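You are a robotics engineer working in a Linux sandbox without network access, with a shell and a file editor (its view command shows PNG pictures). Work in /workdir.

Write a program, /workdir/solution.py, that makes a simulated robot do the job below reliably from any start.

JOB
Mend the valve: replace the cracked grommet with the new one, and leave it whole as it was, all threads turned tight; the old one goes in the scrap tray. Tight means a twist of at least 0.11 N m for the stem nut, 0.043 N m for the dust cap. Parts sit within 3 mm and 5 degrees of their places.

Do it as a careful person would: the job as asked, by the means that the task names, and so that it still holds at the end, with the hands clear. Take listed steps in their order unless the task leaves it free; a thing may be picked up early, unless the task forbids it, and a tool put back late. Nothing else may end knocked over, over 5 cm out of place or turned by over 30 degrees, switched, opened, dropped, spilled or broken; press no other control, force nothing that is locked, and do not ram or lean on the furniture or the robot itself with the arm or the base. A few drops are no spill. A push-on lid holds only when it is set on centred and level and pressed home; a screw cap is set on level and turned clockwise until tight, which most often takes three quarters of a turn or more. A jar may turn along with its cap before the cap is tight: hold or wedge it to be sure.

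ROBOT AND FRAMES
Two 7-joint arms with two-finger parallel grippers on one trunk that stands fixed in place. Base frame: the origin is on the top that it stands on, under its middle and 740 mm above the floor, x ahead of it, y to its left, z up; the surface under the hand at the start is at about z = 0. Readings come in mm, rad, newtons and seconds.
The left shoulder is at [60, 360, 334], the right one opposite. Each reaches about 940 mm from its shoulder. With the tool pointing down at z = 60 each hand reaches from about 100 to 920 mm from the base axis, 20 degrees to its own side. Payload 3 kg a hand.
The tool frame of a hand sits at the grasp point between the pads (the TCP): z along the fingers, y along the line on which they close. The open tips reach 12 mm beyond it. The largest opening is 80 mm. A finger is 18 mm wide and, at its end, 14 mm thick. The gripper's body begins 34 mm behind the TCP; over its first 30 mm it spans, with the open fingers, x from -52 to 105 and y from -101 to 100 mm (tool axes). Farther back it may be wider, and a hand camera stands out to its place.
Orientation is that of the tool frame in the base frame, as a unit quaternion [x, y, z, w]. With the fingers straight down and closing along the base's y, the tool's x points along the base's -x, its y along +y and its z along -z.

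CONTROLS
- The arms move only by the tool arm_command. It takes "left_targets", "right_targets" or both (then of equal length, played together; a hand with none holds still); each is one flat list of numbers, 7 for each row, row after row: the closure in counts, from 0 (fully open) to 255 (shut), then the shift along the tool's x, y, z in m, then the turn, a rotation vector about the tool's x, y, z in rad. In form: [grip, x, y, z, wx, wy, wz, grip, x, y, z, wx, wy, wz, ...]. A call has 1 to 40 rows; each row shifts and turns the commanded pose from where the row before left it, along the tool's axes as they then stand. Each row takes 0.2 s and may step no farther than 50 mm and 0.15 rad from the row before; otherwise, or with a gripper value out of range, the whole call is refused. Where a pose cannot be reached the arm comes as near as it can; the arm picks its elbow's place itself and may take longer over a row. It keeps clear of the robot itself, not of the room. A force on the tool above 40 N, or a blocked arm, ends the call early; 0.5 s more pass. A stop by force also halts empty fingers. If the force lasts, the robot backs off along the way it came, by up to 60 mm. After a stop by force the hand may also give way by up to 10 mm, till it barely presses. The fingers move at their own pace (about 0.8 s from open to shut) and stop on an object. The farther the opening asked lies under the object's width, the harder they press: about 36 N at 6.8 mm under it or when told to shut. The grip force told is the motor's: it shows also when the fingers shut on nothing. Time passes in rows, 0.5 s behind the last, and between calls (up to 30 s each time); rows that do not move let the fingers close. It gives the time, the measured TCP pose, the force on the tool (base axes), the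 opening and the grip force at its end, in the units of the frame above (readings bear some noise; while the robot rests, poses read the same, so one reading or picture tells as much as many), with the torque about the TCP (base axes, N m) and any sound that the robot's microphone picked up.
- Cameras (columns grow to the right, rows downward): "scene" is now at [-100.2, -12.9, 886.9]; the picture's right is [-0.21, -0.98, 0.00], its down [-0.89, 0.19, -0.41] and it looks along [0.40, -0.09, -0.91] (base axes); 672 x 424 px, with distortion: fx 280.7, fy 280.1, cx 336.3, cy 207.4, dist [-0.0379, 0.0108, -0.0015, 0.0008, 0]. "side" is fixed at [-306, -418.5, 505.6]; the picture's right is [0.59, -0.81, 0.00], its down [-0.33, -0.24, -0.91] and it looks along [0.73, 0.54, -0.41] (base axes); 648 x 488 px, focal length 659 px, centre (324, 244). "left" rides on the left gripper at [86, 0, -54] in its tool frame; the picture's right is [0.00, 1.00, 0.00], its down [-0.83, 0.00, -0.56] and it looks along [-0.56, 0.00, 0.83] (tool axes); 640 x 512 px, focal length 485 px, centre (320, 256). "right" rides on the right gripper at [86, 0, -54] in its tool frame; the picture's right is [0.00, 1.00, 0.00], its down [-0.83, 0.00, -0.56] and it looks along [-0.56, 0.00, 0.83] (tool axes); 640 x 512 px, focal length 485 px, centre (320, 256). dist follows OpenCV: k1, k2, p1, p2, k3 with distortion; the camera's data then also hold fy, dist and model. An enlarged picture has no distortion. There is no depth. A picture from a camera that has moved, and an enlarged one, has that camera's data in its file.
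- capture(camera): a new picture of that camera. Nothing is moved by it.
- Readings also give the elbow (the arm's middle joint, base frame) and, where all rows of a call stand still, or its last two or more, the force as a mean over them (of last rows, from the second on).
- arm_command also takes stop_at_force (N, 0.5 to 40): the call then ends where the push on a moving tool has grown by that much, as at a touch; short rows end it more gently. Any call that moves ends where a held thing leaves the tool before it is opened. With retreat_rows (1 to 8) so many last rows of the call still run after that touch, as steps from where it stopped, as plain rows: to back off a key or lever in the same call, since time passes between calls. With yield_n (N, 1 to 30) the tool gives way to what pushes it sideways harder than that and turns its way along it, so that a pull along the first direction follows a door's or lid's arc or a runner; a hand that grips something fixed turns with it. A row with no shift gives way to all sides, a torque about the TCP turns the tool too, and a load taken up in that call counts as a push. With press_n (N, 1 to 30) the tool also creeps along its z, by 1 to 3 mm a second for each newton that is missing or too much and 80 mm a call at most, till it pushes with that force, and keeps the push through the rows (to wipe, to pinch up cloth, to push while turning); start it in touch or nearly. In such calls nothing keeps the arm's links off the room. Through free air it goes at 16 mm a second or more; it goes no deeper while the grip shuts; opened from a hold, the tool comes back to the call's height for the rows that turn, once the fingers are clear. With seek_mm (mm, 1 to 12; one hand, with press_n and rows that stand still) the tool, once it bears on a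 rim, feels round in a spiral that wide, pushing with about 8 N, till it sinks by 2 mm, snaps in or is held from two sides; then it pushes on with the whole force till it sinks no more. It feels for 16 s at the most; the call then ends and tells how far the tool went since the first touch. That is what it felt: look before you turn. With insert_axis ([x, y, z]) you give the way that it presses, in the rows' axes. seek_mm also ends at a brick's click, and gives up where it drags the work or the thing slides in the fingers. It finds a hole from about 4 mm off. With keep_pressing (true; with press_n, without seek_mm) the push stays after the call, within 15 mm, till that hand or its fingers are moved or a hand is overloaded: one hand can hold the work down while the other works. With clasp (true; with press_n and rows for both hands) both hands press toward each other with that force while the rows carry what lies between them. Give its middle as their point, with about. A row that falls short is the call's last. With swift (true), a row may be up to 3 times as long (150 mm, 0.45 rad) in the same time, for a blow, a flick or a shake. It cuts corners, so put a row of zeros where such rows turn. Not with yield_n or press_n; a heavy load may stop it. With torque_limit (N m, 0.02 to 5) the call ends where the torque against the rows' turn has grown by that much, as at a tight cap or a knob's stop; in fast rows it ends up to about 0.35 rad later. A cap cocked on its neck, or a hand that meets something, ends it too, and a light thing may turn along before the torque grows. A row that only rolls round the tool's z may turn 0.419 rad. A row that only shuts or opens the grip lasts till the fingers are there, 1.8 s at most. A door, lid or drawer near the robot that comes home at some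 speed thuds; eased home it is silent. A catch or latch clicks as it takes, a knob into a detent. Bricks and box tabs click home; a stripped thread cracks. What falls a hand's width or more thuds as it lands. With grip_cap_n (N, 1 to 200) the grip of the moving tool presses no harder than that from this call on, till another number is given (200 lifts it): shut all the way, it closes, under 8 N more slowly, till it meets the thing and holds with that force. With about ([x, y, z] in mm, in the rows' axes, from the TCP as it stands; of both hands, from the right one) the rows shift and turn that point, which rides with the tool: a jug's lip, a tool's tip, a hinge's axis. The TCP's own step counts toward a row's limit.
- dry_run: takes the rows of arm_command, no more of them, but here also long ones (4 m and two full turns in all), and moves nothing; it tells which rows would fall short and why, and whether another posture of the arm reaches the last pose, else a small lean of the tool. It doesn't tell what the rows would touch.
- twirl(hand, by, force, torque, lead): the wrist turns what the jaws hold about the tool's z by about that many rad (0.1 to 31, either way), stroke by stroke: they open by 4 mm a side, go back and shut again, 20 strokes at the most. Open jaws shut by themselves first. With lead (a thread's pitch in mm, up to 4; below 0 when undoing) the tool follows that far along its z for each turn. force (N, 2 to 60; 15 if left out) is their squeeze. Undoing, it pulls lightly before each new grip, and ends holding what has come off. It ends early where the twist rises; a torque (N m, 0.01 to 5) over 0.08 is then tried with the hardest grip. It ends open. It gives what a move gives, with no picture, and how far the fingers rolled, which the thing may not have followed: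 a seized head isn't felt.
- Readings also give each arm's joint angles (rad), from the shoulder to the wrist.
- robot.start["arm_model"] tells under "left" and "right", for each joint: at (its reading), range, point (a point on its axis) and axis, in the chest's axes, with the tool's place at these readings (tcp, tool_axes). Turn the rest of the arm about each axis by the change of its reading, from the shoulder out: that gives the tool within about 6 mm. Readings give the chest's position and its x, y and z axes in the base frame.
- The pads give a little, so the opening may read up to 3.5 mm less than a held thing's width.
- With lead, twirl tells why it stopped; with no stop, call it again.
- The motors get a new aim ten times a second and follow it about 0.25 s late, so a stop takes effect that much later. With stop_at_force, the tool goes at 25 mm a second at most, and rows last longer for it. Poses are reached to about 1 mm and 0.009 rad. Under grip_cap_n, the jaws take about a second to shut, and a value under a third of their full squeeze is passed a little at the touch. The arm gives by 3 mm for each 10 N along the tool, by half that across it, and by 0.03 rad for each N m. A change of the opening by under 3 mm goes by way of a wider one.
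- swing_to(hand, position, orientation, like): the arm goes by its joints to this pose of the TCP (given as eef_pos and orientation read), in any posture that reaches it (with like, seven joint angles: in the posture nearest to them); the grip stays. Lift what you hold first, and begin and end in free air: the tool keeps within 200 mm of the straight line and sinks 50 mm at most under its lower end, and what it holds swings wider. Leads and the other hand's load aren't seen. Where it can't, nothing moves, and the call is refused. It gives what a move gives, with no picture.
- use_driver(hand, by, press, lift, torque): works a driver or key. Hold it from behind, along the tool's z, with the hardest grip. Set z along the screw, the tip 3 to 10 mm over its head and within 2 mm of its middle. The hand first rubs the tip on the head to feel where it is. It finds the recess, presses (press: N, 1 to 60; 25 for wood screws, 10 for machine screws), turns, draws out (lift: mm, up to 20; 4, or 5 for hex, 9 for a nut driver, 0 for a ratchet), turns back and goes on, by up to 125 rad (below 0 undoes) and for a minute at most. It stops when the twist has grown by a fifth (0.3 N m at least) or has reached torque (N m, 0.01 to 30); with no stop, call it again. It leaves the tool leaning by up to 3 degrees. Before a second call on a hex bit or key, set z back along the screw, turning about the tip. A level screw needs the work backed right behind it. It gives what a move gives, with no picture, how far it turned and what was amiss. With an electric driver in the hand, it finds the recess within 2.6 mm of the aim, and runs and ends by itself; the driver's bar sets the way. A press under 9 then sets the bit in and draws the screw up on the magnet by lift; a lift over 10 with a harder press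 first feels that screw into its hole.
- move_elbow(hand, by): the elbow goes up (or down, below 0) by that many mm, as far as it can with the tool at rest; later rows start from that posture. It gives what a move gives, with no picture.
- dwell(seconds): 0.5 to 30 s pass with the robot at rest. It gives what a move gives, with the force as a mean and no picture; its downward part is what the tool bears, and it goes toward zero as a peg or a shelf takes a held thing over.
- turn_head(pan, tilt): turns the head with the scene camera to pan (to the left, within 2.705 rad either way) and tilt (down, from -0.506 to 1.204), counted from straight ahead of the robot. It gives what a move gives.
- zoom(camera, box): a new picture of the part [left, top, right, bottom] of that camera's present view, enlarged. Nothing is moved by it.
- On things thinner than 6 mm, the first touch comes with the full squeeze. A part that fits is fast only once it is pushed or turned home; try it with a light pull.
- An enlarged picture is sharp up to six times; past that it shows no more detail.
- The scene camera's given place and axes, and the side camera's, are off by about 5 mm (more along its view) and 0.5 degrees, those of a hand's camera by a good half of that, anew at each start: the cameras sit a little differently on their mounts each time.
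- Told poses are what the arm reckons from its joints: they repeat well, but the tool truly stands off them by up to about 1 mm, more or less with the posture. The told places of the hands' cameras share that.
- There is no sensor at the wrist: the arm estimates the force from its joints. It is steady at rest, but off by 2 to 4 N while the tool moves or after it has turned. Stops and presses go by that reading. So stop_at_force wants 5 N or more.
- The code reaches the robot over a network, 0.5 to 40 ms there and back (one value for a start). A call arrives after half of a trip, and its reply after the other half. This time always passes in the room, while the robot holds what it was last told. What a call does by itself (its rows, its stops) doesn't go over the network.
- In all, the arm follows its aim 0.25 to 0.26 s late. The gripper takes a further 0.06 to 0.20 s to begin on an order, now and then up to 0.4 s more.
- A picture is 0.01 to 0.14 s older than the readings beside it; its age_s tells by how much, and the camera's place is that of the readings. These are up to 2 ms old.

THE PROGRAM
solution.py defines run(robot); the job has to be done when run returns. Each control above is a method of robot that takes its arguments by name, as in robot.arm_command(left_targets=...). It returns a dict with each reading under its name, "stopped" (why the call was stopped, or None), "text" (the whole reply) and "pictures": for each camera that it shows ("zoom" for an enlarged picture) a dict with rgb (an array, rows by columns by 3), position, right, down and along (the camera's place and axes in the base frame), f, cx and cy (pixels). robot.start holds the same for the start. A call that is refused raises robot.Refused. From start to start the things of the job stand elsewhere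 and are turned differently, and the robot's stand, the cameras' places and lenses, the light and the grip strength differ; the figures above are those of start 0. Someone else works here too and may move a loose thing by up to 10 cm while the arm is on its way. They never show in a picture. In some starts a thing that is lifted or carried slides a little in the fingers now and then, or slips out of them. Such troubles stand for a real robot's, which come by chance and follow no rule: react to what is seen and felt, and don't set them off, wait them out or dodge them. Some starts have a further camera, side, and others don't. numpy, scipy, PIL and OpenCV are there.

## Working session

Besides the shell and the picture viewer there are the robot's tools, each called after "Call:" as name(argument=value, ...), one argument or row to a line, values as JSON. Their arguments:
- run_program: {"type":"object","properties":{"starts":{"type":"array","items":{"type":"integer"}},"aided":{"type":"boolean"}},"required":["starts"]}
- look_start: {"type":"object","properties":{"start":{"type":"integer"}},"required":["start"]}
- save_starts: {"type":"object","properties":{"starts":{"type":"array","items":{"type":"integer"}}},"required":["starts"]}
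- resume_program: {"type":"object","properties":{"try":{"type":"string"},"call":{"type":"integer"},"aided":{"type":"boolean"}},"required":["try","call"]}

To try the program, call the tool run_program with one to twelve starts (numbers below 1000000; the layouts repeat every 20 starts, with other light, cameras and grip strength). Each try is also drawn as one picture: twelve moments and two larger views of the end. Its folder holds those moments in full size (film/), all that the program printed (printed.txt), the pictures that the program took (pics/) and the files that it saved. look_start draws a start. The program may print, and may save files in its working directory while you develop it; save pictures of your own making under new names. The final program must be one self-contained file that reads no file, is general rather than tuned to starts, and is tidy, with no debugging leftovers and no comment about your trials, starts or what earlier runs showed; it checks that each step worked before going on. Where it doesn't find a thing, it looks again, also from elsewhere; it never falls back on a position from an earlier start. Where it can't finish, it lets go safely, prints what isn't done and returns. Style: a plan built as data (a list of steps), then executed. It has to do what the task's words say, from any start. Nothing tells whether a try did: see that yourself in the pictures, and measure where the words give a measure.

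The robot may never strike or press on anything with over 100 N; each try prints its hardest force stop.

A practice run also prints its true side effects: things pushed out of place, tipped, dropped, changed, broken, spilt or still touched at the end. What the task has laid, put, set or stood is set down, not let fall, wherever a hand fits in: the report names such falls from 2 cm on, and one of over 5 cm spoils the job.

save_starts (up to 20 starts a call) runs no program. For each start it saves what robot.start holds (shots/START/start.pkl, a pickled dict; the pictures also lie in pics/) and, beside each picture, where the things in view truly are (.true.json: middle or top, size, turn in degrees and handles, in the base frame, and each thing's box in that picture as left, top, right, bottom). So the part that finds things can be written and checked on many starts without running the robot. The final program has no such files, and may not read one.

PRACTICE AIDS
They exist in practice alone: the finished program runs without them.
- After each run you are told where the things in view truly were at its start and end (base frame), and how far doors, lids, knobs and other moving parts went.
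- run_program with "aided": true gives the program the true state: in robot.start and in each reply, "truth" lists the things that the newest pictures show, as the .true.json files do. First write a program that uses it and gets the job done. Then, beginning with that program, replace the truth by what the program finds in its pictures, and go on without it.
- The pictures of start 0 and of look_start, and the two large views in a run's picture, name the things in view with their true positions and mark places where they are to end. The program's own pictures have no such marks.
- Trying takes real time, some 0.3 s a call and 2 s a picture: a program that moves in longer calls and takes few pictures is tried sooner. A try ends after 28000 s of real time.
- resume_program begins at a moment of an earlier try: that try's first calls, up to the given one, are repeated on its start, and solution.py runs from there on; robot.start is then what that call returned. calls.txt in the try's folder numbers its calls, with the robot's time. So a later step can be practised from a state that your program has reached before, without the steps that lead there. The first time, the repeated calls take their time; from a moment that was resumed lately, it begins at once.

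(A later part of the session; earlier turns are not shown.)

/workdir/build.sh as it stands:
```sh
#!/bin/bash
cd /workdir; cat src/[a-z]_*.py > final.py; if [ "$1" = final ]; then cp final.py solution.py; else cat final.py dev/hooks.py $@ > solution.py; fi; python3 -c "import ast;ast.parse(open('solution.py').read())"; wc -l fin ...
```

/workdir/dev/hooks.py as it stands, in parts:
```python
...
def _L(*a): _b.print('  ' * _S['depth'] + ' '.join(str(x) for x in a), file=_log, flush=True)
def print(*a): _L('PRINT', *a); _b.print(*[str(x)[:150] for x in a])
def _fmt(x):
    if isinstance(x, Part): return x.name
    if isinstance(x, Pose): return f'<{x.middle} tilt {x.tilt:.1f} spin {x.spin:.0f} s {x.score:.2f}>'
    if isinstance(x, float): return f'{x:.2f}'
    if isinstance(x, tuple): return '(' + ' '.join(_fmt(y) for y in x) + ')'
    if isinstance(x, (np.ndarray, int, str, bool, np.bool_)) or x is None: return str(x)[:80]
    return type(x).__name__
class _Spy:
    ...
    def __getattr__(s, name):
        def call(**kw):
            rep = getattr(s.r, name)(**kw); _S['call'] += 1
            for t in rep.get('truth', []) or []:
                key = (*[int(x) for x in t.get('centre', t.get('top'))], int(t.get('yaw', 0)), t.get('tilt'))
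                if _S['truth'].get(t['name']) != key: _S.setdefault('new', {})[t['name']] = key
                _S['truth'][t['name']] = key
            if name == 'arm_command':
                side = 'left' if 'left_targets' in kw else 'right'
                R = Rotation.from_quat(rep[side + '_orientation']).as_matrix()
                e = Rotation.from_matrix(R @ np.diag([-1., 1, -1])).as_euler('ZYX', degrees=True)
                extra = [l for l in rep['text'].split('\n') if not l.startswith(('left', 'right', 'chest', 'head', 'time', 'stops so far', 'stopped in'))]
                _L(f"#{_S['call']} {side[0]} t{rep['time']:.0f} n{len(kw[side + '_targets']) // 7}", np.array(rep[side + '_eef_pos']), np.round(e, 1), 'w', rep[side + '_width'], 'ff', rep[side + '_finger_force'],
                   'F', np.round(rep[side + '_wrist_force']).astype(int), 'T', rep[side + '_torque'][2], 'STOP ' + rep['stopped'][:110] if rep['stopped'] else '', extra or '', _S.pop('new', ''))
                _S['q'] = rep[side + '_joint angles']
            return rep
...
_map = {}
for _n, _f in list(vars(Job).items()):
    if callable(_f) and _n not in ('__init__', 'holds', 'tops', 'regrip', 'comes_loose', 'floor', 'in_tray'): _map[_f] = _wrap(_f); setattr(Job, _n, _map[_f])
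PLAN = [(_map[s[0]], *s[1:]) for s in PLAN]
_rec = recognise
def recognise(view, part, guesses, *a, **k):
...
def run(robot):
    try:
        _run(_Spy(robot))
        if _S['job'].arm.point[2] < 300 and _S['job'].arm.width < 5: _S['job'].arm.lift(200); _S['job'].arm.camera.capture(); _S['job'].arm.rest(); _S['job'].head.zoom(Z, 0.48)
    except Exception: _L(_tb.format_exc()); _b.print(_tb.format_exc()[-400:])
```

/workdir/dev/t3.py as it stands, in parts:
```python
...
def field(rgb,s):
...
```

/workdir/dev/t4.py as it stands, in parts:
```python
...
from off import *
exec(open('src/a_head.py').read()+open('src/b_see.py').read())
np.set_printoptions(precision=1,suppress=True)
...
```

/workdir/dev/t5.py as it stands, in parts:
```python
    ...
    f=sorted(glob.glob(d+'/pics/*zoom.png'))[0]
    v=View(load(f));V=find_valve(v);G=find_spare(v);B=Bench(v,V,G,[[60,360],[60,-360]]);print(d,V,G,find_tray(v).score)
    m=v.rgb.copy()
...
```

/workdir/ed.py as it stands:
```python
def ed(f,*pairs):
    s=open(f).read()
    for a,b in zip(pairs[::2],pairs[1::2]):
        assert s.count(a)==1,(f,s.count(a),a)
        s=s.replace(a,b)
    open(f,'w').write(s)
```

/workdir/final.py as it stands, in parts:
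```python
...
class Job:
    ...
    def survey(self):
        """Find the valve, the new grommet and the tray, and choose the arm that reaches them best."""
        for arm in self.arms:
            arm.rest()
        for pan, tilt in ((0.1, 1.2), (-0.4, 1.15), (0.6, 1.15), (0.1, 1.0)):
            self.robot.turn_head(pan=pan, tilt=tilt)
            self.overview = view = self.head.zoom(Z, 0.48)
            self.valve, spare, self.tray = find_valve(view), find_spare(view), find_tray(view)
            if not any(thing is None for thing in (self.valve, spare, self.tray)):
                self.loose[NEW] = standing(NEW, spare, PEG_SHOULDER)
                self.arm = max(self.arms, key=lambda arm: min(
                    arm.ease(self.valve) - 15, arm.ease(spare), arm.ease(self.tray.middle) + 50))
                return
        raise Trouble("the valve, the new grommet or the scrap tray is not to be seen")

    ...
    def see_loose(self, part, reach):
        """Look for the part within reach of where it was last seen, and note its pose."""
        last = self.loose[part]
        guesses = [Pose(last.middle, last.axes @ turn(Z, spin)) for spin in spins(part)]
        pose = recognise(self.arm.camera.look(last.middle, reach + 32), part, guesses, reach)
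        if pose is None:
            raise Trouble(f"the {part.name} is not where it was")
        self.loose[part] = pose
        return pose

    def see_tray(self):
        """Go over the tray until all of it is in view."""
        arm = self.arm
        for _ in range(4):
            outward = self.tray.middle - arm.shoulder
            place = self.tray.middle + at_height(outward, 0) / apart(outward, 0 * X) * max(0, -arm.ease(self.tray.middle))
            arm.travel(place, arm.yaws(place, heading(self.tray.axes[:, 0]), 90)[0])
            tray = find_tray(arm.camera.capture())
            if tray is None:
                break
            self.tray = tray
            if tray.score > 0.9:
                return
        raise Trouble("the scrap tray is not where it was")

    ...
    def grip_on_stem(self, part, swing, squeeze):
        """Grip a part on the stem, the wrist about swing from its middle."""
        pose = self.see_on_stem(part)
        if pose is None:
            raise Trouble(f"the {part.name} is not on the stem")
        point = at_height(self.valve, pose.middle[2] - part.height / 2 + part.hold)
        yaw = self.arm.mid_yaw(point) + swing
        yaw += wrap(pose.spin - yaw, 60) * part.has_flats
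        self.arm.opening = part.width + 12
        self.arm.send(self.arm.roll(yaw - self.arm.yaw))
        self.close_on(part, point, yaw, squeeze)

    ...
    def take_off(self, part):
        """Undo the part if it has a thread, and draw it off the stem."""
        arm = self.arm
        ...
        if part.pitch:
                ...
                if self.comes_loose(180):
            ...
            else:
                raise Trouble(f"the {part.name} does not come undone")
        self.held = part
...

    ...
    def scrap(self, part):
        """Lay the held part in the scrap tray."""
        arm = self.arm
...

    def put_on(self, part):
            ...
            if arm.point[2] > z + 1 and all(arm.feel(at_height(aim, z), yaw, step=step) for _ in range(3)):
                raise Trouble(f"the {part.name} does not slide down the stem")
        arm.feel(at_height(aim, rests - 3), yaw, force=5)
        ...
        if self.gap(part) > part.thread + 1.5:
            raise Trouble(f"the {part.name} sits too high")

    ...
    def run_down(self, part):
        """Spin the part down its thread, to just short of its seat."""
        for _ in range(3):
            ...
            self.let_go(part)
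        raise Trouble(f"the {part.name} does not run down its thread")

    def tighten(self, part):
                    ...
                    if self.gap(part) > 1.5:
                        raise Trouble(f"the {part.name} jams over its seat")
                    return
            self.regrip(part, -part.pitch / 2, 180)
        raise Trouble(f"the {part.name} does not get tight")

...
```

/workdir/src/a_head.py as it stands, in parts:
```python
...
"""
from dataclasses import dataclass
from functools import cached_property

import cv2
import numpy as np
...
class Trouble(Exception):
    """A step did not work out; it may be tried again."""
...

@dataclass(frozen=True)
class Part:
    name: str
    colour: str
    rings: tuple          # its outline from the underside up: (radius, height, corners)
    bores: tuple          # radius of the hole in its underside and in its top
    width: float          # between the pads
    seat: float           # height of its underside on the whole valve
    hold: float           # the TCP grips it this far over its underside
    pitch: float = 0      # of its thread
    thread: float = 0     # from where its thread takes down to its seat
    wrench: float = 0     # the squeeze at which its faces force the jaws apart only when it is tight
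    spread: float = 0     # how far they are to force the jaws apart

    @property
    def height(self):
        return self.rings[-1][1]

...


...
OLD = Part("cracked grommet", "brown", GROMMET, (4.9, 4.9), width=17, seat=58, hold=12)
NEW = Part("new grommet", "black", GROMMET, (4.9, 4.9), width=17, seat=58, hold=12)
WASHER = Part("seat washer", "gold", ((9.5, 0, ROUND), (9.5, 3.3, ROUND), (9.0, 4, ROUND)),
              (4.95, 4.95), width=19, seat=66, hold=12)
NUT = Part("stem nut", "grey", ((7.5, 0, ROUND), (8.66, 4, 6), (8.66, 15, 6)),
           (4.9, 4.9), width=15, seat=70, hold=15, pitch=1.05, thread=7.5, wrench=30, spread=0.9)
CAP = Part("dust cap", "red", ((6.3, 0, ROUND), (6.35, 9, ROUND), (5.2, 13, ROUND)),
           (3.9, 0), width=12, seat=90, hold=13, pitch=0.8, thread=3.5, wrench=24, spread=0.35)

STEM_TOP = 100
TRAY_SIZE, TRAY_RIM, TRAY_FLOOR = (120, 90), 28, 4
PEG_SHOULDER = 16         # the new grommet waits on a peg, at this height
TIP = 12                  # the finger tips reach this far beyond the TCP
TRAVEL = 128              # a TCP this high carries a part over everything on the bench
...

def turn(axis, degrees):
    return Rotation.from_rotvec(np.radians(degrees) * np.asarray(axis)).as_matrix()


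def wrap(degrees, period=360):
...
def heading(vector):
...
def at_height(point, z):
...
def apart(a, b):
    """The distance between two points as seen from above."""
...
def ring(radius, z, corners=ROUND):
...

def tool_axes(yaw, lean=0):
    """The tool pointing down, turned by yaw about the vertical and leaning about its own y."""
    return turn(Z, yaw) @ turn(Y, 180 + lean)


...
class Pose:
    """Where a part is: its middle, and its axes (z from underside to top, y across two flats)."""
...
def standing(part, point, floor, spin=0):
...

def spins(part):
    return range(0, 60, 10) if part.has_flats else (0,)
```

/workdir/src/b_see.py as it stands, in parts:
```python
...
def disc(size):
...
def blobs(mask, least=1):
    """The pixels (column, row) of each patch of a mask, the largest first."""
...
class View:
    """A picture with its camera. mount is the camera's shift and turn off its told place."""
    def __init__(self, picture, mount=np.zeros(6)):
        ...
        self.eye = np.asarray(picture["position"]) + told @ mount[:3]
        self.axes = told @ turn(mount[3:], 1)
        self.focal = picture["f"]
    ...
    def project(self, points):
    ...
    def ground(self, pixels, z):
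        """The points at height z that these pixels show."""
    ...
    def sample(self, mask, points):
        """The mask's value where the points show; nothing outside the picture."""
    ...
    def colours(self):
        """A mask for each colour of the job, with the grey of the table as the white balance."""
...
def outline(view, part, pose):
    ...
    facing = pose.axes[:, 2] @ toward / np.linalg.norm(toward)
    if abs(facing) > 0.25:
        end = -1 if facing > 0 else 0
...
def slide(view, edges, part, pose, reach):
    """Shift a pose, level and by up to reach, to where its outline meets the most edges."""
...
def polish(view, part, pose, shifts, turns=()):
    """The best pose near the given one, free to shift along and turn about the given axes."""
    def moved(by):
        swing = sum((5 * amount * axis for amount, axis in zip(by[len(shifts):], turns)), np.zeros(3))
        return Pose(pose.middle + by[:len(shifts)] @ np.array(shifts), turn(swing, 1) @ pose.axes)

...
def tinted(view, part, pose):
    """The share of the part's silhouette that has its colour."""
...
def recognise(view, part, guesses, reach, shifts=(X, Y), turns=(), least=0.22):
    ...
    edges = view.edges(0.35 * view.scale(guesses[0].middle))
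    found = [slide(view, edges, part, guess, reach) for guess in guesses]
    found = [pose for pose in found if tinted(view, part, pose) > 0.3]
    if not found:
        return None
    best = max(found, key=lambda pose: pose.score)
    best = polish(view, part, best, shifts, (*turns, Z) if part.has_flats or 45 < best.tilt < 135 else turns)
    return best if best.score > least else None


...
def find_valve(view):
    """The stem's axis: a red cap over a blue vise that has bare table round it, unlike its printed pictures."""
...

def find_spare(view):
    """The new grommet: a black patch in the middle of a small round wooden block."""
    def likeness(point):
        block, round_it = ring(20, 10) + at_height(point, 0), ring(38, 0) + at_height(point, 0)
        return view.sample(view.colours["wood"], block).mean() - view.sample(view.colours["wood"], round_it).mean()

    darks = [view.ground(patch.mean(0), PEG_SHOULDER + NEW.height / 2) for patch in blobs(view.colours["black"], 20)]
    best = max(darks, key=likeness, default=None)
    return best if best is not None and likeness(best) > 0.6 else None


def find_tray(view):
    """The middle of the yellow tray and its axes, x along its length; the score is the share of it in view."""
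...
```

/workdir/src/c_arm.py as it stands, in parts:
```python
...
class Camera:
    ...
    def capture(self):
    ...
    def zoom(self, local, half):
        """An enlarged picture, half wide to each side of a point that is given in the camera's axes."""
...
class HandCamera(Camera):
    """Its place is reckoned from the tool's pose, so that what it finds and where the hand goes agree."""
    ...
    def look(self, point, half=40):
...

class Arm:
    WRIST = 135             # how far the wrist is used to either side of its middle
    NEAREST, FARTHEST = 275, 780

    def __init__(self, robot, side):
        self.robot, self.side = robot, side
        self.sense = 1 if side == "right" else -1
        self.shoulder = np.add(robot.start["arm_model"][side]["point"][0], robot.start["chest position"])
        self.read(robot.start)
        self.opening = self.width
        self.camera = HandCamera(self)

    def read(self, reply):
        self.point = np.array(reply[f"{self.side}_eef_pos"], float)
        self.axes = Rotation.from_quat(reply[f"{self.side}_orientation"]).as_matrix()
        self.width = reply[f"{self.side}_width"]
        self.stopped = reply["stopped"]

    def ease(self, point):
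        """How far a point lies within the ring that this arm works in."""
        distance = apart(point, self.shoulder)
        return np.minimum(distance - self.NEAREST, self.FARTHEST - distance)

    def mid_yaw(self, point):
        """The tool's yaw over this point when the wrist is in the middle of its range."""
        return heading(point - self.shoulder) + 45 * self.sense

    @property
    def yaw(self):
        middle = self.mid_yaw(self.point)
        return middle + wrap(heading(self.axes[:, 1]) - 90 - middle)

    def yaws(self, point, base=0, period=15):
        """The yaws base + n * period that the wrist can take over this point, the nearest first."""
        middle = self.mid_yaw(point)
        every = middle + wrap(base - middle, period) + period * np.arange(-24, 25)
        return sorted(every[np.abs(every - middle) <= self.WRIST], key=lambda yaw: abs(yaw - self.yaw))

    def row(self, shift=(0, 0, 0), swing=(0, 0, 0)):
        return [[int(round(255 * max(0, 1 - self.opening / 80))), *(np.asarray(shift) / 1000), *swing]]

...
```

View /workdir/pics/a.png

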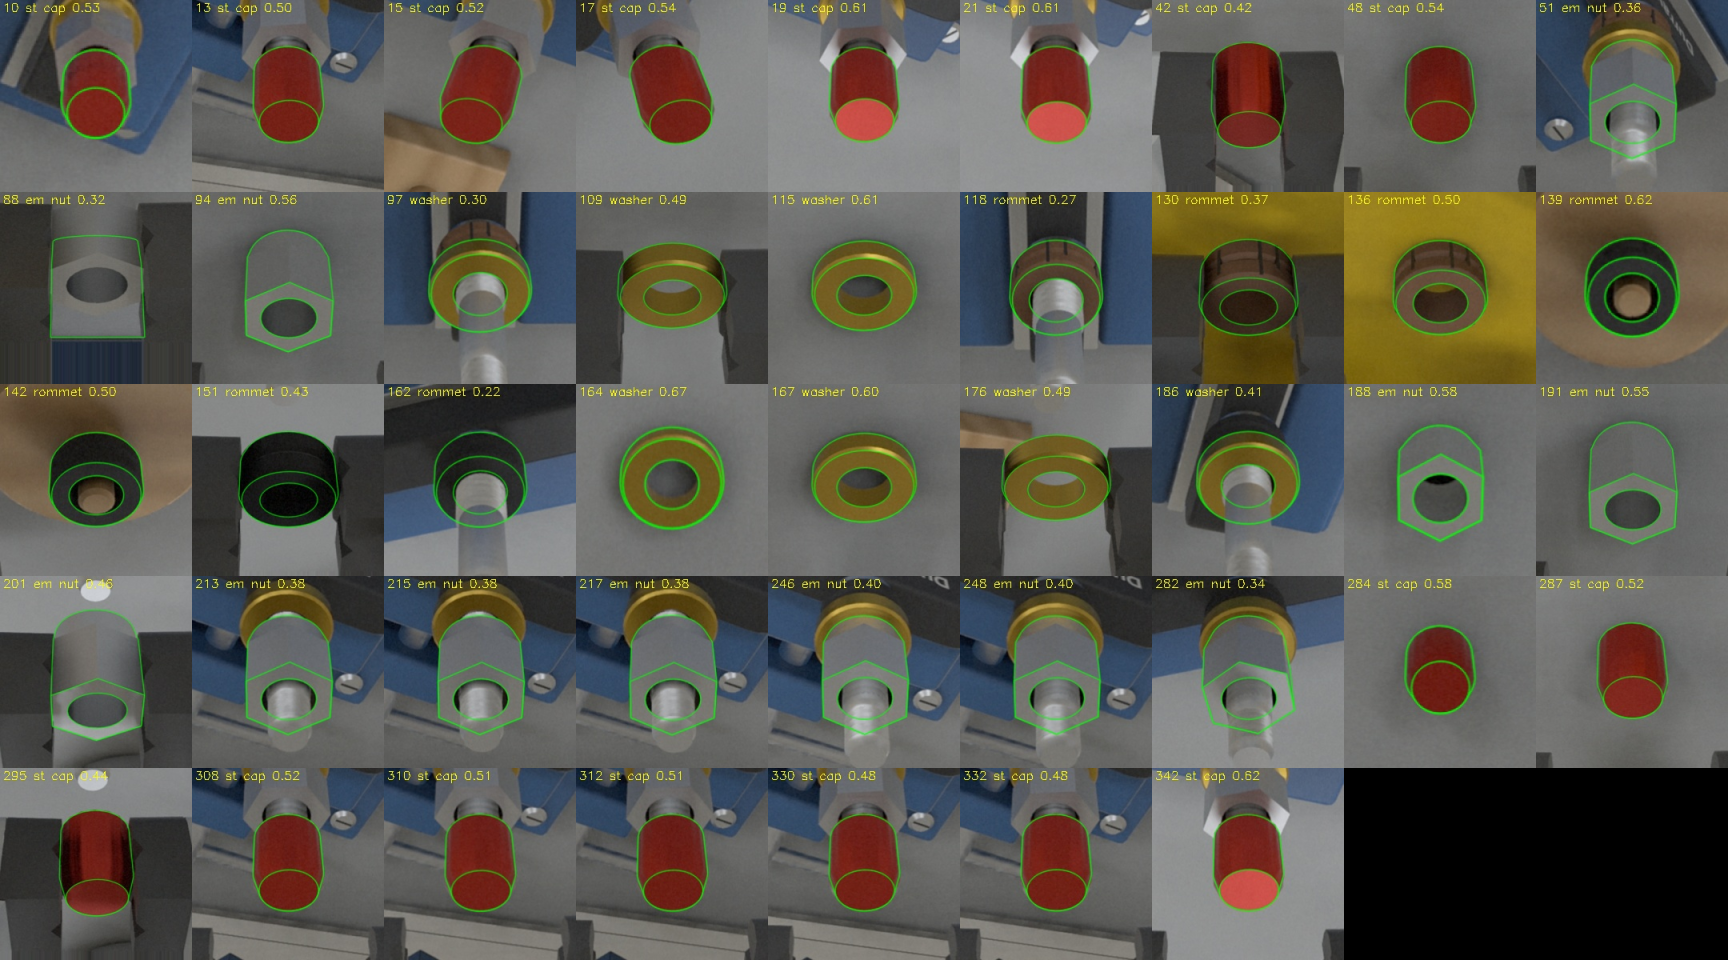

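```bash
cd /workdir && python3 - <<'E'
from ed import ed
ed('src/a_head.py',
'from dataclasses import dataclass\n','from dataclasses import dataclass, field, replace\n',
'''def tool_axes(yaw, lean=0):
    """The tool pointing down, turned by yaw about the vertical and leaning about its own y."""
    return turn(Z, yaw) @ turn(Y, 180 + lean)
''','''@dataclass
class Stance:
    """A pose of the tool: pointing down, turned by yaw, and then leaning by a rotation vector."""
    point: np.ndarray
    yaw: float
    lean: np.ndarray = field(default_factory=lambda: np.zeros(3))

    @property
    def axes(self):
        return turn(self.lean) @ turn(Z, self.yaw) @ turn(Y, 180)

    def raised(self, by):
        return replace(self, point=self.point + by * Z)

    def toward(self, other, share):
        return Stance(*(a + share * (b - a) for a, b in zip(vars(self).values(), vars(other).values())))
''',
'def turn(axis, degrees):','def turn(axis, degrees=1):',
'''def spins(part):
    return range(0, 60, 10) if part.has_flats else (0,)
''','''def spins(part):
    return range(0, 60, 10) if part.has_flats else (0,)


def depth(part, axes):
    """How far the part's lowest point lies under its middle."""
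    return -min((ring(radius, z - part.height / 2, corners) @ axes[2]).min() for radius, z, corners in part.rings)


def resting(part, point, floor):
    """All the ways in which a part can lie on a level floor."""
    ways = [turn(Z, spin) @ turn(Y, over) for spin in spins(part) for over in ((0, 180) if part.pitch else (0,))]
    ways += [turn(Z, way) @ turn(X, 90) for way in range(0, 360 if part.pitch else 180, 15)]
    return [Pose(at_height(point, floor + depth(part, axes)), axes) for axes in ways]
''',
'''    wrench: float = 0     # the squeeze at which its faces force the jaws apart only when it is tight
    spread: float = 0     # how far they are to force the jaws apart
''','''    spread: float = 0     # how far its faces force the jaws apart once it is tight
''',
'thread=7.5, wrench=30, spread=0.9','thread=7, spread=0.9','thread=3.5, wrench=24, spread=0.35','thread=3, spread=0.35',
'width=19, seat=66, hold=12','width=19, seat=66, hold=10.5')
ed('src/b_see.py',
'turn(mount[3:], 1)','turn(mount[3:])','turn(swing, 1) @ pose.axes','turn(swing) @ pose.axes',
'abs(facing) > 0.25','abs(facing) > 0.15',
'''    found = [slide(view, edges, part, guess, reach) for guess in guesses]
    found = [pose for pose in found if tinted(view, part, pose) > 0.3]
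    if not found:
        return None
    best = max(found, key=lambda pose: pose.score)
    best = polish(view, part, best, shifts, (*turns, Z) if part.has_flats or 45 < best.tilt < 135 else turns)
    return best if best.score > least else None
''','''    rough = sorted((slide(view, edges, part, guess, reach) for guess in guesses), key=lambda pose: -pose.score)
    likely = islice((pose for pose in rough if tinted(view, part, pose) > 0.3), 3)
    found = [polish(view, part, pose, shifts, (*turns, Z) if part.has_flats or 45 < pose.tilt < 135 else turns)
             for pose in likely]
    return max((pose for pose in found if pose.score > least), key=lambda pose: pose.score, default=None)
''',
'''    """The new grommet: a black patch in the middle of a small round wooden block."""
    def likeness(point):
        block, round_it = ring(20, 10) + at_height(point, 0), ring(38, 0) + at_height(point, 0)
        return view.sample(view.colours["wood"], block).mean() - view.sample(view.colours["wood"], round_it).mean()

    darks = [view.ground(patch.mean(0), PEG_SHOULDER + NEW.height / 2) for patch in blobs(view.colours["black"], 20)]
    best = max(darks, key=likeness, default=None)
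    return best if best is not None and likeness(best) > 0.6 else None
''','''    """The middle of the small round wooden block on whose peg the new grommet waits."""
    def likeness(point):
        block, round_it = ring(19, BOARD) + at_height(point, 0), ring(40, 0) + at_height(point, 0)
        wood = view.colours["wood"]
        return (view.sample(wood, block).mean() - view.sample(wood, round_it).mean()) * view.sample(view.bare, round_it).any()

    woods = [view.ground(cv2.minEnclosingCircle(patch)[0], BOARD) for patch in blobs(view.colours["wood"], 100)]
    best = max(woods, key=likeness, default=None)
    return best if best is not None and likeness(best) > 0.7 else None
''','def find_spare','def find_block')
ed('src/a_head.py','from functools import cached_property\n','from functools import cached_property\nfrom itertools import islice\n',
'PEG_SHOULDER = 16         # the new grommet waits on a peg, at this height\n','BOARD, PEG_SHOULDER, PEG_TOP = 10, 16, 26\n')
s=open('src/c_arm.py').read()
s=s[:s.index('class Arm:')]+'''class Arm:
    WRIST = 135             # how far the wrist is turned to either side of its middle
    NEAREST, FARTHEST = 295, 780

    def __init__(self, robot, side):
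        self.robot, self.side = robot, side
        self.sense = 1 if side == "right" else -1
        self.shoulder = np.add(robot.start["arm_model"][side]["point"][0], robot.start["chest position"])
        self.read(robot.start)
        self.opening, self.easy_joints = self.width, self.joints
        self.camera = HandCamera(self)

    def read(self, reply):
        self.point = np.array(reply[f"{self.side}_eef_pos"], float)
        self.axes = Rotation.from_quat(reply[f"{self.side}_orientation"]).as_matrix()
        self.joints = np.array(reply[f"{self.side}_joint angles"])
        self.width = reply[f"{self.side}_width"]
        self.stopped = reply["stopped"]
        middle = self.mid_yaw(self.point)
        self.yaw = middle + wrap(heading(self.axes[:, 1]) - 90 - middle)
        lean = Rotation.from_matrix(self.axes @ Stance(self.point, self.yaw).axes.T).as_rotvec(degrees=True)
        self.stance = Stance(self.point, self.yaw, lean)

    # ---- what it reaches

    def ease(self, point):
        """How far a point lies within the ring that this arm works in."""
        distance = apart(point, self.shoulder)
        return np.minimum(distance - self.NEAREST, self.FARTHEST - distance)

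    def mid_yaw(self, point):
        """The tool's yaw over this point when the wrist is in the middle of its range."""
        return heading(point - self.shoulder) + 45 * self.sense

    def yaws(self, point, base=None, period=15):
        """The yaws base + n * period that the wrist can take over this point, the nearest first."""
        middle = self.mid_yaw(point)
        every = middle + wrap((self.yaw if base is None else base) - middle, period) + period * np.arange(-24, 25)
        return sorted(every[np.abs(every - middle) <= self.WRIST], key=lambda yaw: abs(yaw - self.yaw))

    def at(self, point, yaw):
        """The tool at this point: upright, or leaning outward where the elbow cannot bend far enough."""
        distance = apart(point, self.shoulder)
        lacking = 88 + np.sqrt(max(0, 232 ** 2 - (point[2] - 127) ** 2)) - distance
        lean = np.clip(np.degrees(lacking / 207), 0, 25)
        return Stance(point, yaw, lean * np.cross(Z, point - self.shoulder) / distance)

    def reaches(self, *stances):
        """Whether the arm gets from here over the first stance and then through all of them."""
        over = [self.at(at_height(each.point, max(each.point[2], TRAVEL)), each.yaw) for each in (self.stance, stances[0])]
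        way = [self.stance, *over, *stances]
        rows = [row for start, goal in zip(way, way[1:]) for row in self.line(goal, 150, 45, start)]
        return "fall short" not in self.robot.dry_run(**self.targets(rows))["text"]

    # ---- rows

    def row(self, shift=(0, 0, 0), swing=(0, 0, 0)):
        return [[round(255 * max(0, 1 - self.opening / 80)), *(np.asarray(shift) / 1000), *swing]]

    def jaws(self, opening):
        self.opening = opening
        return self.row()

    def rise(self, distance):
        return self.row(np.round(distance * Z @ self.axes, 1))

    def roll(self, degrees):
        """Rows that turn the tool on the spot, anticlockwise as seen from above."""
        count = int(np.ceil(abs(degrees) / 23))
        return self.row(swing=(0, 0, -np.radians(degrees) / max(count, 1))) * count

    def line(self, goal, step, swing=8, start=None):
        """Rows that take the tool straight to a stance; their shifts count in tenths of a millimetre."""
        start = start or self.stance
        turning = abs(goal.yaw - start.yaw) + np.linalg.norm(goal.lean - start.lean)
        count = int(max(np.linalg.norm(goal.point - start.point) / step, turning / swing)) + 1
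        rows, point, axes = [], start.point, start.axes
        for following in (start.toward(goal, k / count) for k in range(1, count + 1)):
            shift = np.round((following.point - point) @ axes, 1)
            rows += self.row(shift, Rotation.from_matrix(axes.T @ following.axes).as_rotvec())
            point, axes = point + axes @ shift, following.axes
        return rows

    def targets(self, rows):
        return {f"{self.side}_targets": [float(number) for row in rows for number in row]}

    # ---- moves

    def send(self, rows, **options):
        """Play rows; tells whether all were played. A stop that was not asked for is trouble."""
        for first in range(0, len(rows), 40):
            self.read(self.robot.arm_command(**self.targets(rows[first:first + 40]), **options))
            if self.stopped and "stop_at_force" not in options:
                raise Trouble(self.stopped)
            if self.stopped:
                return False
        return True

    def move(self, goal, step=40):
        self.send(self.line(goal, step))

    def settle(self, goal, step=40, within=0.7):
        """Move, and take up what the arm fell short by."""
        for _ in range(3):
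            self.move(goal, step)
            short = np.linalg.norm(goal.point - self.point)
            if not within < short < 12:
                break
        if short > 3:
            raise Trouble(f"the {self.side} arm does not reach {np.round(goal.point)}")

    def feel(self, goal, step=0.5, force=5):
        """Creep toward a stance; tells whether something was touched on the way."""
        return not self.send(self.line(goal, step), stop_at_force=force)

    def grip(self, squeeze):
        self.send(self.jaws(0), grip_cap_n=squeeze)

    def lift(self, z=TRAVEL):
        if self.point[2] < z - 5:
            self.move(self.at(at_height(self.point, z), self.yaw), step=25)

    def rest(self):
        """Stand aside, high up, out of the head camera's view and with the arm untwisted."""
        place = at_height(self.shoulder + [420, -120 * self.sense, 0], 380)
        goal = Stance(place, self.mid_yaw(place))
        if np.linalg.norm(place - self.point) > 20:
            self.lift(place[2])
            self.move(goal)
        if np.abs(self.joints - self.easy_joints)[[2, 4]].max() > 0.9:
            self.read(self.robot.swing_to(hand=self.side, position=list(place), like=list(self.easy_joints),
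                                          orientation=list(Rotation.from_matrix(goal.axes).as_quat())))


class Bench:
    """How high things stand on the table and where it is free, as far as the head camera shows it."""
    STEP = 5

    def __init__(self, view, valve, block, arms):
        xs, ys = np.arange(-40, 620, self.STEP), np.arange(-480, 540, self.STEP)
        grid = np.stack([*np.meshgrid(xs, ys, indexing="ij"), np.zeros((len(xs), len(ys)))], -1)

        def near(mask, distance):
            return cv2.dilate(mask.astype(np.uint8), disc(2 * distance // self.STEP + 1)) > 0

        def shows(colour, z):
            return view.sample(view.colours[colour], grid + z * Z)

        robot = np.any([apart(grid, 0 * Z) < 110] + [apart(grid, arm.shoulder) < 225 for arm in arms], 0)
        bare = view.sample(view.bare, grid)
        large = near(~near(bare, 15), 15)
        vise = near(shows("blue", 0), 35) & (apart(grid, valve) < 85) & ~near(shows("yellow", 0), 5)
        other = large & ~(robot | vise | near(shows("wood", 0) | shows("yellow", 0), 15))
        # What is not known is taken to rise like the leaflet, steeply from its near foot.
        ramp = np.zeros(bare.shape)
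        for k in range(len(xs)):
            ramp[k] = ~bare[k] * (ramp[k - 1] + 1.8 * self.STEP * other[k])
        boards = near(shows("wood", BOARD), 5) & large
        on_block = np.zeros_like(bare) if block is None else apart(grid, block) < 40
        grid[..., 2] = np.select(
            [other, boards & on_block, boards, apart(grid, valve) < 38, vise & ~bare & ~on_block],
            [np.minimum(ramp + 5, 280), BOARD, PEG_TOP, 53, 38])
        self.tops = np.concatenate([grid[grid[..., 2] > 0], at_height(valve, 0) + ring(10, STEM_TOP + 4, 12)])
        self.tall = grid[other]
        self.free = grid[~near(~bare, 35) & ~robot & (grid[..., 0] > 110)]


def clearance(tops, stance, opening):
    """The least distance between the gripper and the tops of the things round it."""
    half = opening / 2
    # Fingers, body and camera as boxes in the tool's axes: two corners in x and |y|, and the end in z.
    boxes = [((-9, half), (9, half + 14), TIP), ((-10, half), (10, half + 18), 4), ((-12, half), (12, half + 27), -14),
             ((-52, 0), (40, 50), -34), ((-35, 0), (35, 101), -34), ((0, 0), (105, 35), -34)]
    local = (tops[apart(tops, stance.point) < 160] - stance.point) @ stance.axes
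    flat = np.stack([local[:, 0], np.abs(local[:, 1])], 1)
    return min(np.hypot(apart(flat, np.clip(flat, low, high)), np.maximum(local[:, 2] - end, 0)).min(initial=99)
               for low, high, end in boxes)


'''
open('src/c_arm.py','w').write(s)
E
cat > src/d_job.py <<'E'
# ---------------------------------------------------------------- the job

class Job:
    CARRY, SPIN, WRENCH = 15, 12, 30    # the squeezes for carrying, for running a thread down and for a firm twist
    SLACK = 10                          # the open jaws stand this much wider than the part
    LEANS = (-20, 42)                   # how far the hand can lean about its y with the finger tips on the table

    def __init__(self, robot):
        self.robot = robot
        self.head = Camera(robot, "scene")
        self.arms = [Arm(robot, side) for side in ("right", "left")]
        self.arm = self.arms[0]
        self.valve = self.block = self.tray = self.bench = self.overview = None
        self.on_stem = {OLD, WASHER, NUT, CAP}
        self.loose = {}                 # where each part that lies about was last seen
        self.held = None

    # ---- room for the hand

    def tops(self, but=None):
        length, width = np.array(TRAY_SIZE) / 2 - 2
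        rim = [(length * u, width * v, TRAY_RIM - TRAY_FLOOR)
               for a in np.linspace(-1, 1, 25) for b in (-1, 1) for u, v in ((a, b), (b, a))]
        parts = [pose.middle + ring(9, depth(part, pose.axes), 8) for part, pose in self.loose.items() if part != but]
        return np.concatenate([self.bench.tops, self.tray.middle + np.array(rim) @ self.tray.axes.T, *parts])

    def roomiest(self, part, stances, enough=12):
        """The first of the stances in reach that leaves the hand enough room, or else the roomiest."""
        tops, tight = self.tops(but=part), []
        for stance in stances:
            room = clearance(tops, stance, part.width + self.SLACK)
            if room >= enough and self.arm.reaches(stance):
                return stance
            if 1 < room < enough:
                tight.append((room, stance))
        for _, stance in sorted(tight, key=lambda each: -round(each[0]))[:60]:
            if self.arm.reaches(stance):
                return stance
        raise Trouble(f"there is no room for the hand at the {part.name}")

    def go_over(self, point, yaw=None, z=TRAVEL):
        """Take the hand over a point, by a way that is high enough to pass all that is tall."""
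        arm, point = self.arm, at_height(point, z)
        close = apart(point, arm.point) < 25
        if yaw is None:
            yaw = arm.yaw if close else self.roomiest(self.held or CAP, (arm.at(point, each) for each in arm.yaws(point))).yaw
        if not close or abs(yaw - arm.yaw) > 10:
            for level in (max(z, TRAVEL, arm.point[2]), 200, 300):
                start, goal = Stance(at_height(arm.point, level), arm.yaw), Stance(at_height(point, level), yaw)
                if all(clearance(self.bench.tall, start.toward(goal, share), 30) > 12 for share in np.linspace(0, 1, 20)):
                    break
            arm.lift(level)
            if level > z + 10:
                arm.move(arm.at(goal.point, yaw))
        arm.settle(arm.at(point, yaw), within=2)

    def stroke(self, point, sense, base=None, period=15):
        """The yaw to begin at and the swing for the longest turn on the spot that the arm can make here."""
        arm = self.arm
        for swing in sense * np.array([180, 120, 60]):
            for yaw in sorted(arm.yaws(point, base, period), key=lambda yaw: abs(yaw + swing / 2 - arm.mid_yaw(point))):
                if abs(yaw + swing - arm.mid_yaw(point)) <= arm.WRIST and arm.reaches(Stance(point, yaw), Stance(point, yaw + swing)):
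                    return yaw, swing
        raise Trouble("the hand has no room to turn")

    # ---- looking

    def look_round(self):
        """Look at the whole bench again; gives the places that have changed since the first look."""
        self.arm.rest()
        view = self.head.zoom(Z, 0.48)
        self.tray, self.block = find_tray(view) or self.tray, find_block(view)
        self.bench = Bench(view, self.valve, self.block, self.arms)
        ratio = np.log((cv2.blur(view.rgb, (3, 3)) + 20.0) / (cv2.blur(self.overview.rgb, (3, 3)) + 20.0))
        changed = np.abs(ratio - np.median(ratio, (0, 1))).max(2) > 0.15
        patches = blobs(cv2.morphologyEx(changed.astype(np.uint8), cv2.MORPH_CLOSE, disc(5)), 15)
        return [view.ground(patch.mean(0), 8) for patch in patches if len(patch) < 900]

    def calibrate(self, part, pose):
        """Look at a part from several sides: that tells how the hand's camera sits and where the part is."""
        arm, sightings, middle = self.arm, [], pose.middle
        arm.camera.mount = np.zeros(6)
        yaw, swing = self.stroke(at_height(middle, 135), 1)
        across = Stance(middle, yaw + swing / 2).axes[:, 1]
        for z, share, aside in ((200, 0.5, 0), (135, 0, 0), (135, 0.5, 30), (135, 0.5, -30), (135, 1, 0)):
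            stance = arm.at(at_height(middle + aside * across, z), yaw + share * swing)
            if aside and not arm.reaches(stance):
                continue
            self.go_over(stance.point, stance.yaw, z)
            view = arm.camera.look(middle, 40 if sightings else 70)
            seen = recognise(view, part, [Pose(middle, pose.axes)], 10 if sightings else 50, (X, Y, Z))
            if seen is None:
                raise Trouble(f"the hand's camera does not show the {part.name}")
            sightings.append((view.picture, (seen.middle - view.eye) @ view.axes))
            middle = view.ground(view.project(seen.middle), middle[2])

        def misfit(unknown):
            errors = [unknown[2:5] / 3, unknown[5:] / 0.3]
            for picture, seen in sightings:
                view = View(picture, unknown[2:])
                local = (at_height(unknown, middle[2]) - view.eye) @ view.axes
                errors += [(local[:2] * seen[2] / local[2] - seen[:2]) / 0.15, (local[2:] - seen[2:]) / 1.5]
            return np.concatenate(errors)

        fit = least_squares(misfit, np.append(middle[:2], np.zeros(6)))
        if np.abs(fit.fun).max() > 6:
            raise Trouble(f"the views of the {part.name} do not agree")
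        arm.camera.mount = fit.x[2:]
        return at_height(fit.x, middle[2])

    def see_on_stem(self, part, highest=4):
        """The part's pose on the stem, or None. It is sought up to highest over where it comes to rest."""
        self.go_over(self.valve)
        view = self.arm.camera.look(at_height(self.valve, part.seat + 12))
        floors = np.arange(part.seat - 1, min(part.seat + part.thread + highest, STEM_TOP))
        guesses = [standing(part, self.valve, floor, spin) for floor in floors for spin in spins(part)]
        pose = recognise(view, part, guesses, 0.8, (Z, self.arm.axes[:, 1]), least=0.25 if part.pitch else 0.13)
        if pose:
            pose.middle = view.eye + (pose.middle - view.eye) * apart(self.valve, view.eye) / apart(pose.middle, view.eye)
        return pose

    def gap(self, part):
        """How far a part on the stem stands over its seat."""
        pose = self.see_on_stem(part)
        if pose is None:
            raise Trouble(f"the {part.name} is not in its place")
        return pose.middle[2] - part.height / 2 - part.seat

    def see_in_hand(self, part):
        """The pose of the held part, which may have slid since it was gripped."""
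        arm = self.arm
        middle = arm.point + arm.axes[:, 2] * (part.hold - part.height / 2 + 1)
        view = arm.camera.look(middle, 30)
        for tips, least in (((0,), 0.3), ((0, -12, 12, -24, 24), 0.2)):
            guesses = [Pose(middle, arm.axes @ turn(Y, 180 + tip) @ turn(Z, spin)) for tip in tips for spin in spins(part)[::3]]
            pose = recognise(view, part, guesses, 5, (X, Y, Z), (arm.axes[:, 1],), least)
            if pose and self.holds(part):
                # Only its size tells how far off it is; that is weighed against its being gripped mid-pad.
                ray = pose.middle - view.eye
                pose.middle -= 0.6 * ray * ((pose.middle - middle) @ arm.axes[:, 0]) / (ray @ arm.axes[:, 0])
                return pose
        raise Trouble(f"the {part.name} does not sit right between the fingers")

    def see_loose(self, part, reach):
        """Look for the part within reach of where it was last seen, and note its pose."""
        last = self.loose[part]
        guesses = [Pose(last.middle, turn(Z, wrap(spin, 60)) @ last.axes) for spin in spins(part)]
        pose = recognise(self.arm.camera.look(last.middle, reach + 32), part, guesses, reach, least=0.33)
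        if pose is None:
            raise Trouble(f"the {part.name} is not where it was")
        self.loose[part] = pose
        return pose

    def see_tray(self):
        """Go over the tray until all of it is in view."""
        for z in (TRAVEL, TRAVEL, 170, 200):
            self.go_over(self.within_reach(self.tray.middle), z=z)
            self.tray = find_tray(self.arm.camera.capture()) or replace(self.tray, score=0)
            if self.tray.score > 0.92:
                return
        raise Trouble("the scrap tray is not where it was")

    def within_reach(self, point):
        """The nearest place from which the hand can look at a point."""
        for arm in self.arms:
            distance = apart(point, arm.shoulder)
            limits = (arm.NEAREST - 30, arm.FARTHEST) if arm is self.arm else (230, np.inf)
            point = arm.shoulder + (point - arm.shoulder) * np.clip(distance, *limits) / distance
        return np.array([max(point[0], 100), point[1], 0])

    def identify(self, part, place):
        """Look for a part round a place, however it lies. Views from two sides tell how high it lies."""
        arm = self.arm
        self.go_over(self.within_reach(place))
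        view = arm.camera.look(at_height(place, 8), 80)
        spots = [place + [x, y, 0] for x in (-36, 0, 36) for y in (-36, 0, 36)]
        guesses = [pose for spot in spots for floor in (1, 12) for pose in resting(part, spot, floor)]
        first = recognise(view, part, guesses, 20, (X, Y, Z), least=0.3)
        if first is None:
            return None
        over = at_height(self.within_reach(first.middle), TRAVEL)
        yaws = sorted(arm.yaws(over), key=lambda yaw: abs(abs(yaw - arm.yaw) - 90))
        self.go_over(over, self.roomiest(part, (arm.at(over, yaw) for yaw in yaws)).yaw)
        other = arm.camera.look(first.middle)
        floor = first.middle[2] - depth(part, first.axes)
        pose = recognise(other, part, resting(part, first.middle, floor), 10, (X, Y, Z), least=0.3)
        if pose is None:
            return None
        rays = np.array([first.middle - view.eye, other.eye - pose.middle]).T
        pose.middle = view.eye + rays[:, 0] * np.linalg.lstsq(rays, other.eye - view.eye, rcond=None)[0][0]
        if pose.middle[2] - depth(part, pose.axes) < 2:
            pose.middle[2] = depth(part, pose.axes)
        return pose

    def search(self, part):
        """Find a part that is not where it should be: on the stem, where the bench has changed, then all over it."""
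        last = self.loose.pop(part).middle if part in self.loose else self.arm.point
        self.on_stem.discard(part)
        if self.see_on_stem(part, STEM_TOP):
            self.on_stem.add(part)
            return
        known = [self.valve] + [pose.middle for pose in self.loose.values()]
        changes = sorted(self.look_round(), key=lambda place: (apart(known, place).min() < 20, apart(place, last)))
        sweep = sorted((np.array([x, y, 0.0]) for x in range(50, 500, 100) for y in range(-350, 400, 100)),
                       key=lambda place: apart(place, last))
        for place in [self.block] * (part == NEW and self.block is not None) + changes[:8] + sweep:
            if apart(self.within_reach(place), place) < 120 and apart(self.bench.tall, place).min(initial=99) > 4:
                try:
                    pose = self.identify(part, place)
                except Trouble:
                    continue
                if pose:
                    self.loose[part] = pose
                    return
        raise Trouble(f"the {part.name} is nowhere to be seen")

    # ---- handling

    def holds(self, part):
        return self.arm.opening == 0 and part.width - 3.5 < self.arm.width < part.width + 3

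    def check_hold(self, part):
        if not self.holds(part):
            raise Trouble(f"the {part.name} is not between the fingers")

    def close_on(self, part, stance, squeeze, floor=-np.inf):
        """Come down round the part and grip it; a flat one with the finger tips just off the floor."""
        arm = self.arm
        arm.opening = part.width + self.SLACK
        air = stance.point[2] - floor - tip_depth(stance)
        arm.move(stance.raised(15), step=20)
        arm.move(stance.raised(3 - min(air, 0)), step=6)
        if air > 2.5:
            arm.settle(stance, step=1)
        elif arm.feel(stance.raised(-2 if air < 0 else 0)):
            arm.send(arm.rise(0.7))
        arm.grip(squeeze)
        self.check_hold(part)

    def let_go(self, part):
        self.arm.send(self.arm.jaws(part.width + self.SLACK))
        self.held = None
        self.arm.move(self.arm.stance.raised(25), step=12)

    def lower(self, part, stance):
        """Lower the held part till it or a finger touches, and let go."""
        arm = self.arm
        arm.move(stance.raised(4), step=6)
        arm.feel(stance.raised(-4))
        self.check_hold(part)
        arm.send(arm.rise(1))
        self.let_go(part)

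    def set_down(self, part, stance, floor):
        """Stand the held part on the floor under this stance, and see that it stands there."""
        arm = self.arm
        self.go_over(stance.point, stance.yaw)
        arm.move(stance.raised(25), step=25)
        pose = self.see_in_hand(part)
        hanging = pose.middle - arm.point
        self.loose[part] = standing(part, stance.point + hanging, floor)
        height = floor + max(depth(part, pose.axes) - hanging[2], tip_depth(stance))
        self.lower(part, stance.raised(height - stance.point[2]))
        self.see_loose(part, 8)

    def stand_up(self, part):
        """Tip a toppled part a good way toward upright, so that it falls onto its next side."""
        arm, pose = self.arm, self.loose[part]
        floor = pose.middle[2] - depth(part, pose.axes)
        lying = pose.tilt < 135
        hinge = np.cross(pose.axes[:, 2], Z)

        def tipped(place, yaw, done):
            across = Stance(place, yaw).axes[:, 1]
            lean = self.LEANS[done if not lying or across @ hinge > 0 else 1 - done]
            stance = Stance(place, yaw, lean * across)
            point = place - stance.axes @ [-lean / 10, 0, 9]
            return replace(stance, point=at_height(point, floor + tip_depth(stance) + 1))

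        yaws = arm.yaws(pose.middle, *((heading(hinge) - 90, 180) if lying else (pose.spin, 60)))
        yaw = self.roomiest(part, (tipped(pose.middle, yaw, 0) for yaw in yaws)).yaw
        self.go_over(pose.middle, yaw, pose.middle[2] + 50)
        first, second = (tipped(self.see_loose(part, 8).middle, yaw, done) for done in (0, 1))
        arm.move(first.raised(40))
        self.close_on(part, first, self.CARRY, floor)
        self.held = part
        arm.move(first.raised(40), step=10)
        self.loose[part] = Pose(pose.middle, turn(second.lean - first.lean, 90 / np.ptp(self.LEANS)) @ pose.axes)
        spots = [second.point] * (floor < 2) + list(self.parking(part))
        goal = self.roomiest(part, (replace(second, point=at_height(spot, second.point[2] - floor + 1)) for spot in spots))
        if apart(goal.point, second.point) > 1:
            self.go_over(goal.point, yaw)
        arm.move(goal.raised(40))
        self.lower(part, goal)
        place = goal.point + goal.axes[:, 2] * 9
        self.go_over(place, yaw, 60)
        pose = recognise(arm.camera.look(at_height(place, 7), 50), part, resting(part, place, 0), 20, least=0.33)
        if pose is None:
            raise Trouble(f"the {part.name} has rolled away")
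        self.loose[part] = pose

    def pick_up(self, part):
        """Take a part that lies about, upright and in the middle of the pads."""
        arm = self.arm
        for _ in range(4):
            if self.loose[part].tilt > 30:
                self.stand_up(part)
        pose, grasp = self.loose[part], (part.hold - part.height / 2) * Z
        if pose.tilt > 30:
            raise Trouble(f"the {part.name} does not stand up")
        arm.opening = part.width + self.SLACK
        for z, reach in ((TRAVEL, 30), (pose.middle[2] + 35, 6)):
            yaws = arm.yaws(pose.middle, *((pose.spin, 60) if part.has_flats else ()))
            yaw = self.roomiest(part, (Stance(pose.middle + grasp, yaw) for yaw in yaws), enough=5 + 7 * (pose.middle[2] < 12)).yaw
            self.go_over(pose.middle, yaw, z)
            pose = self.see_loose(part, reach)
        yaw += wrap(pose.spin - yaw, 60) * part.has_flats
        self.close_on(part, Stance(pose.middle + grasp, yaw), self.CARRY, pose.middle[2] - part.height / 2)
        self.held = part
        del self.loose[part]
        arm.move(arm.stance.raised(15), step=5)

    def grip_on_stem(self, part, sense, squeeze):
        """Grip a part on the stem; gives the swing that the wrist then has left in that sense."""
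        arm, pose = self.arm, self.see_on_stem(part, STEM_TOP)
        if pose is None:
            raise Trouble(f"the {part.name} is not on the stem")
        point = at_height(self.valve, pose.middle[2] - part.height / 2 + part.hold)
        if part.pitch:
            yaw, swing = self.stroke(point, sense, *((pose.spin, 60) if part.has_flats else ()))
        else:
            yaw, swing = self.roomiest(part, (Stance(point, yaw) for yaw in arm.yaws(point)), enough=0).yaw, 0
        arm.opening = part.width + self.SLACK
        arm.send(arm.roll(yaw - arm.yaw))
        self.close_on(part, Stance(point, yaw), squeeze)
        return swing

    def regrip(self, part, swing, pulled=0):
        """After a stroke: follow the thread, open, swing back and shut again."""
        arm = self.arm
        arm.send(arm.rise(part.pitch * swing / 360 - pulled) + arm.jaws(part.width + self.SLACK) + arm.roll(-swing) + arm.jaws(0))
        self.check_hold(part)

    def draw_off(self, part):
        """Take a part off the stem. A threaded one is undone till it follows a light pull."""
        arm = self.arm
        swing = self.grip_on_stem(part, 1, self.WRENCH if part.pitch else self.CARRY)
        if part.pitch:
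            for _ in range(int((part.thread / part.pitch + 2) * 360 / swing)):
                level = arm.point[2]
                arm.send(arm.roll(swing) + arm.rise(3))
                if arm.point[2] > level + 1.7:
                    break
                self.regrip(part, swing, pulled=3)
            else:
                raise Trouble(f"the {part.name} does not come undone")
        arm.move(Stance(at_height(self.valve, STEM_TOP + part.hold + 6), arm.yaw), step=5)
        self.check_hold(part)
        self.held = part
        self.on_stem.remove(part)

    def parking(self, part):
        """Bare spots of the table that both are well in reach and keep off the other parts, the nearest first."""
        spots = self.bench.free[self.arm.ease(self.bench.free) > 30]
        for other, pose in self.loose.items():
            spots = spots[(apart(spots, pose.middle) > 50) | (other == part)]
        return spots[np.argsort(apart(spots, self.valve))][:2400:8]

    def in_tray(self, part):
        inside = np.abs((self.loose[part].middle - self.tray.middle) @ self.tray.axes)[:2] if part in self.loose else np.inf
        return np.all(inside < np.array(TRAY_SIZE) / 2 - 6)

    # ---- the actions of the plan

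    def survey(self, _):
        """Find the valve, the block and the tray, and choose the arm that reaches them best."""
        for arm in self.arms:
            arm.rest()
        self.head.mount = np.zeros(6)
        for pan, tilt in ((0.1, 1.2), (0.1, 1.05), (-0.4, 1.15), (0.6, 1.15)):
            self.robot.turn_head(pan=pan, tilt=tilt)
            self.overview = view = self.head.zoom(Z, 0.48)
            self.valve, self.block, self.tray = find_valve(view), find_block(view), find_tray(view)
            if not any(thing is None for thing in (self.valve, self.block, self.tray)):
                self.arm = max(self.arms, key=lambda arm: min(
                    arm.ease(self.valve) - 25, arm.ease(self.block), arm.ease(self.tray.middle) + 60))
                return
        raise Trouble("the valve, the new grommet or the scrap tray is not to be seen")

    def sight_valve(self, _):
        """Fix the stem's axis with the hand's camera, and set what the head camera saw right by it."""
        shift = self.calibrate(CAP, standing(CAP, self.valve, CAP.seat)) - self.valve
        self.valve, self.block, self.tray.middle = self.valve + shift, self.block + shift, self.tray.middle + shift
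        self.head.mount[:3] = shift @ self.overview.axes
        self.overview = self.head.view(self.overview.picture)
        self.bench = Bench(self.overview, self.valve, self.block, self.arms)
        self.loose[NEW] = standing(NEW, self.block, PEG_SHOULDER)

    def take(self, part):
        """Get the part into the hand, from wherever it is."""
        if part in self.on_stem:
            self.draw_off(part)
        elif self.held != part:
            self.pick_up(part)

    def park(self, part):
        """Stand the held part on the table near the valve, after a look that the spot is still bare."""
        arm, spots = self.arm, self.parking(part)
        for _ in range(4):
            stance = self.roomiest(part, (Stance(at_height(spot, max(part.hold, TIP)), yaw)
                                          for spot in spots for yaw in arm.yaws(spot, period=30)))
            self.go_over(stance.point, stance.yaw)
            view = arm.camera.capture()
            if all(view.sample(view.bare, at_height(stance.point, 0) + ring(radius, 0)).all() for radius in (5, 15, 25)):
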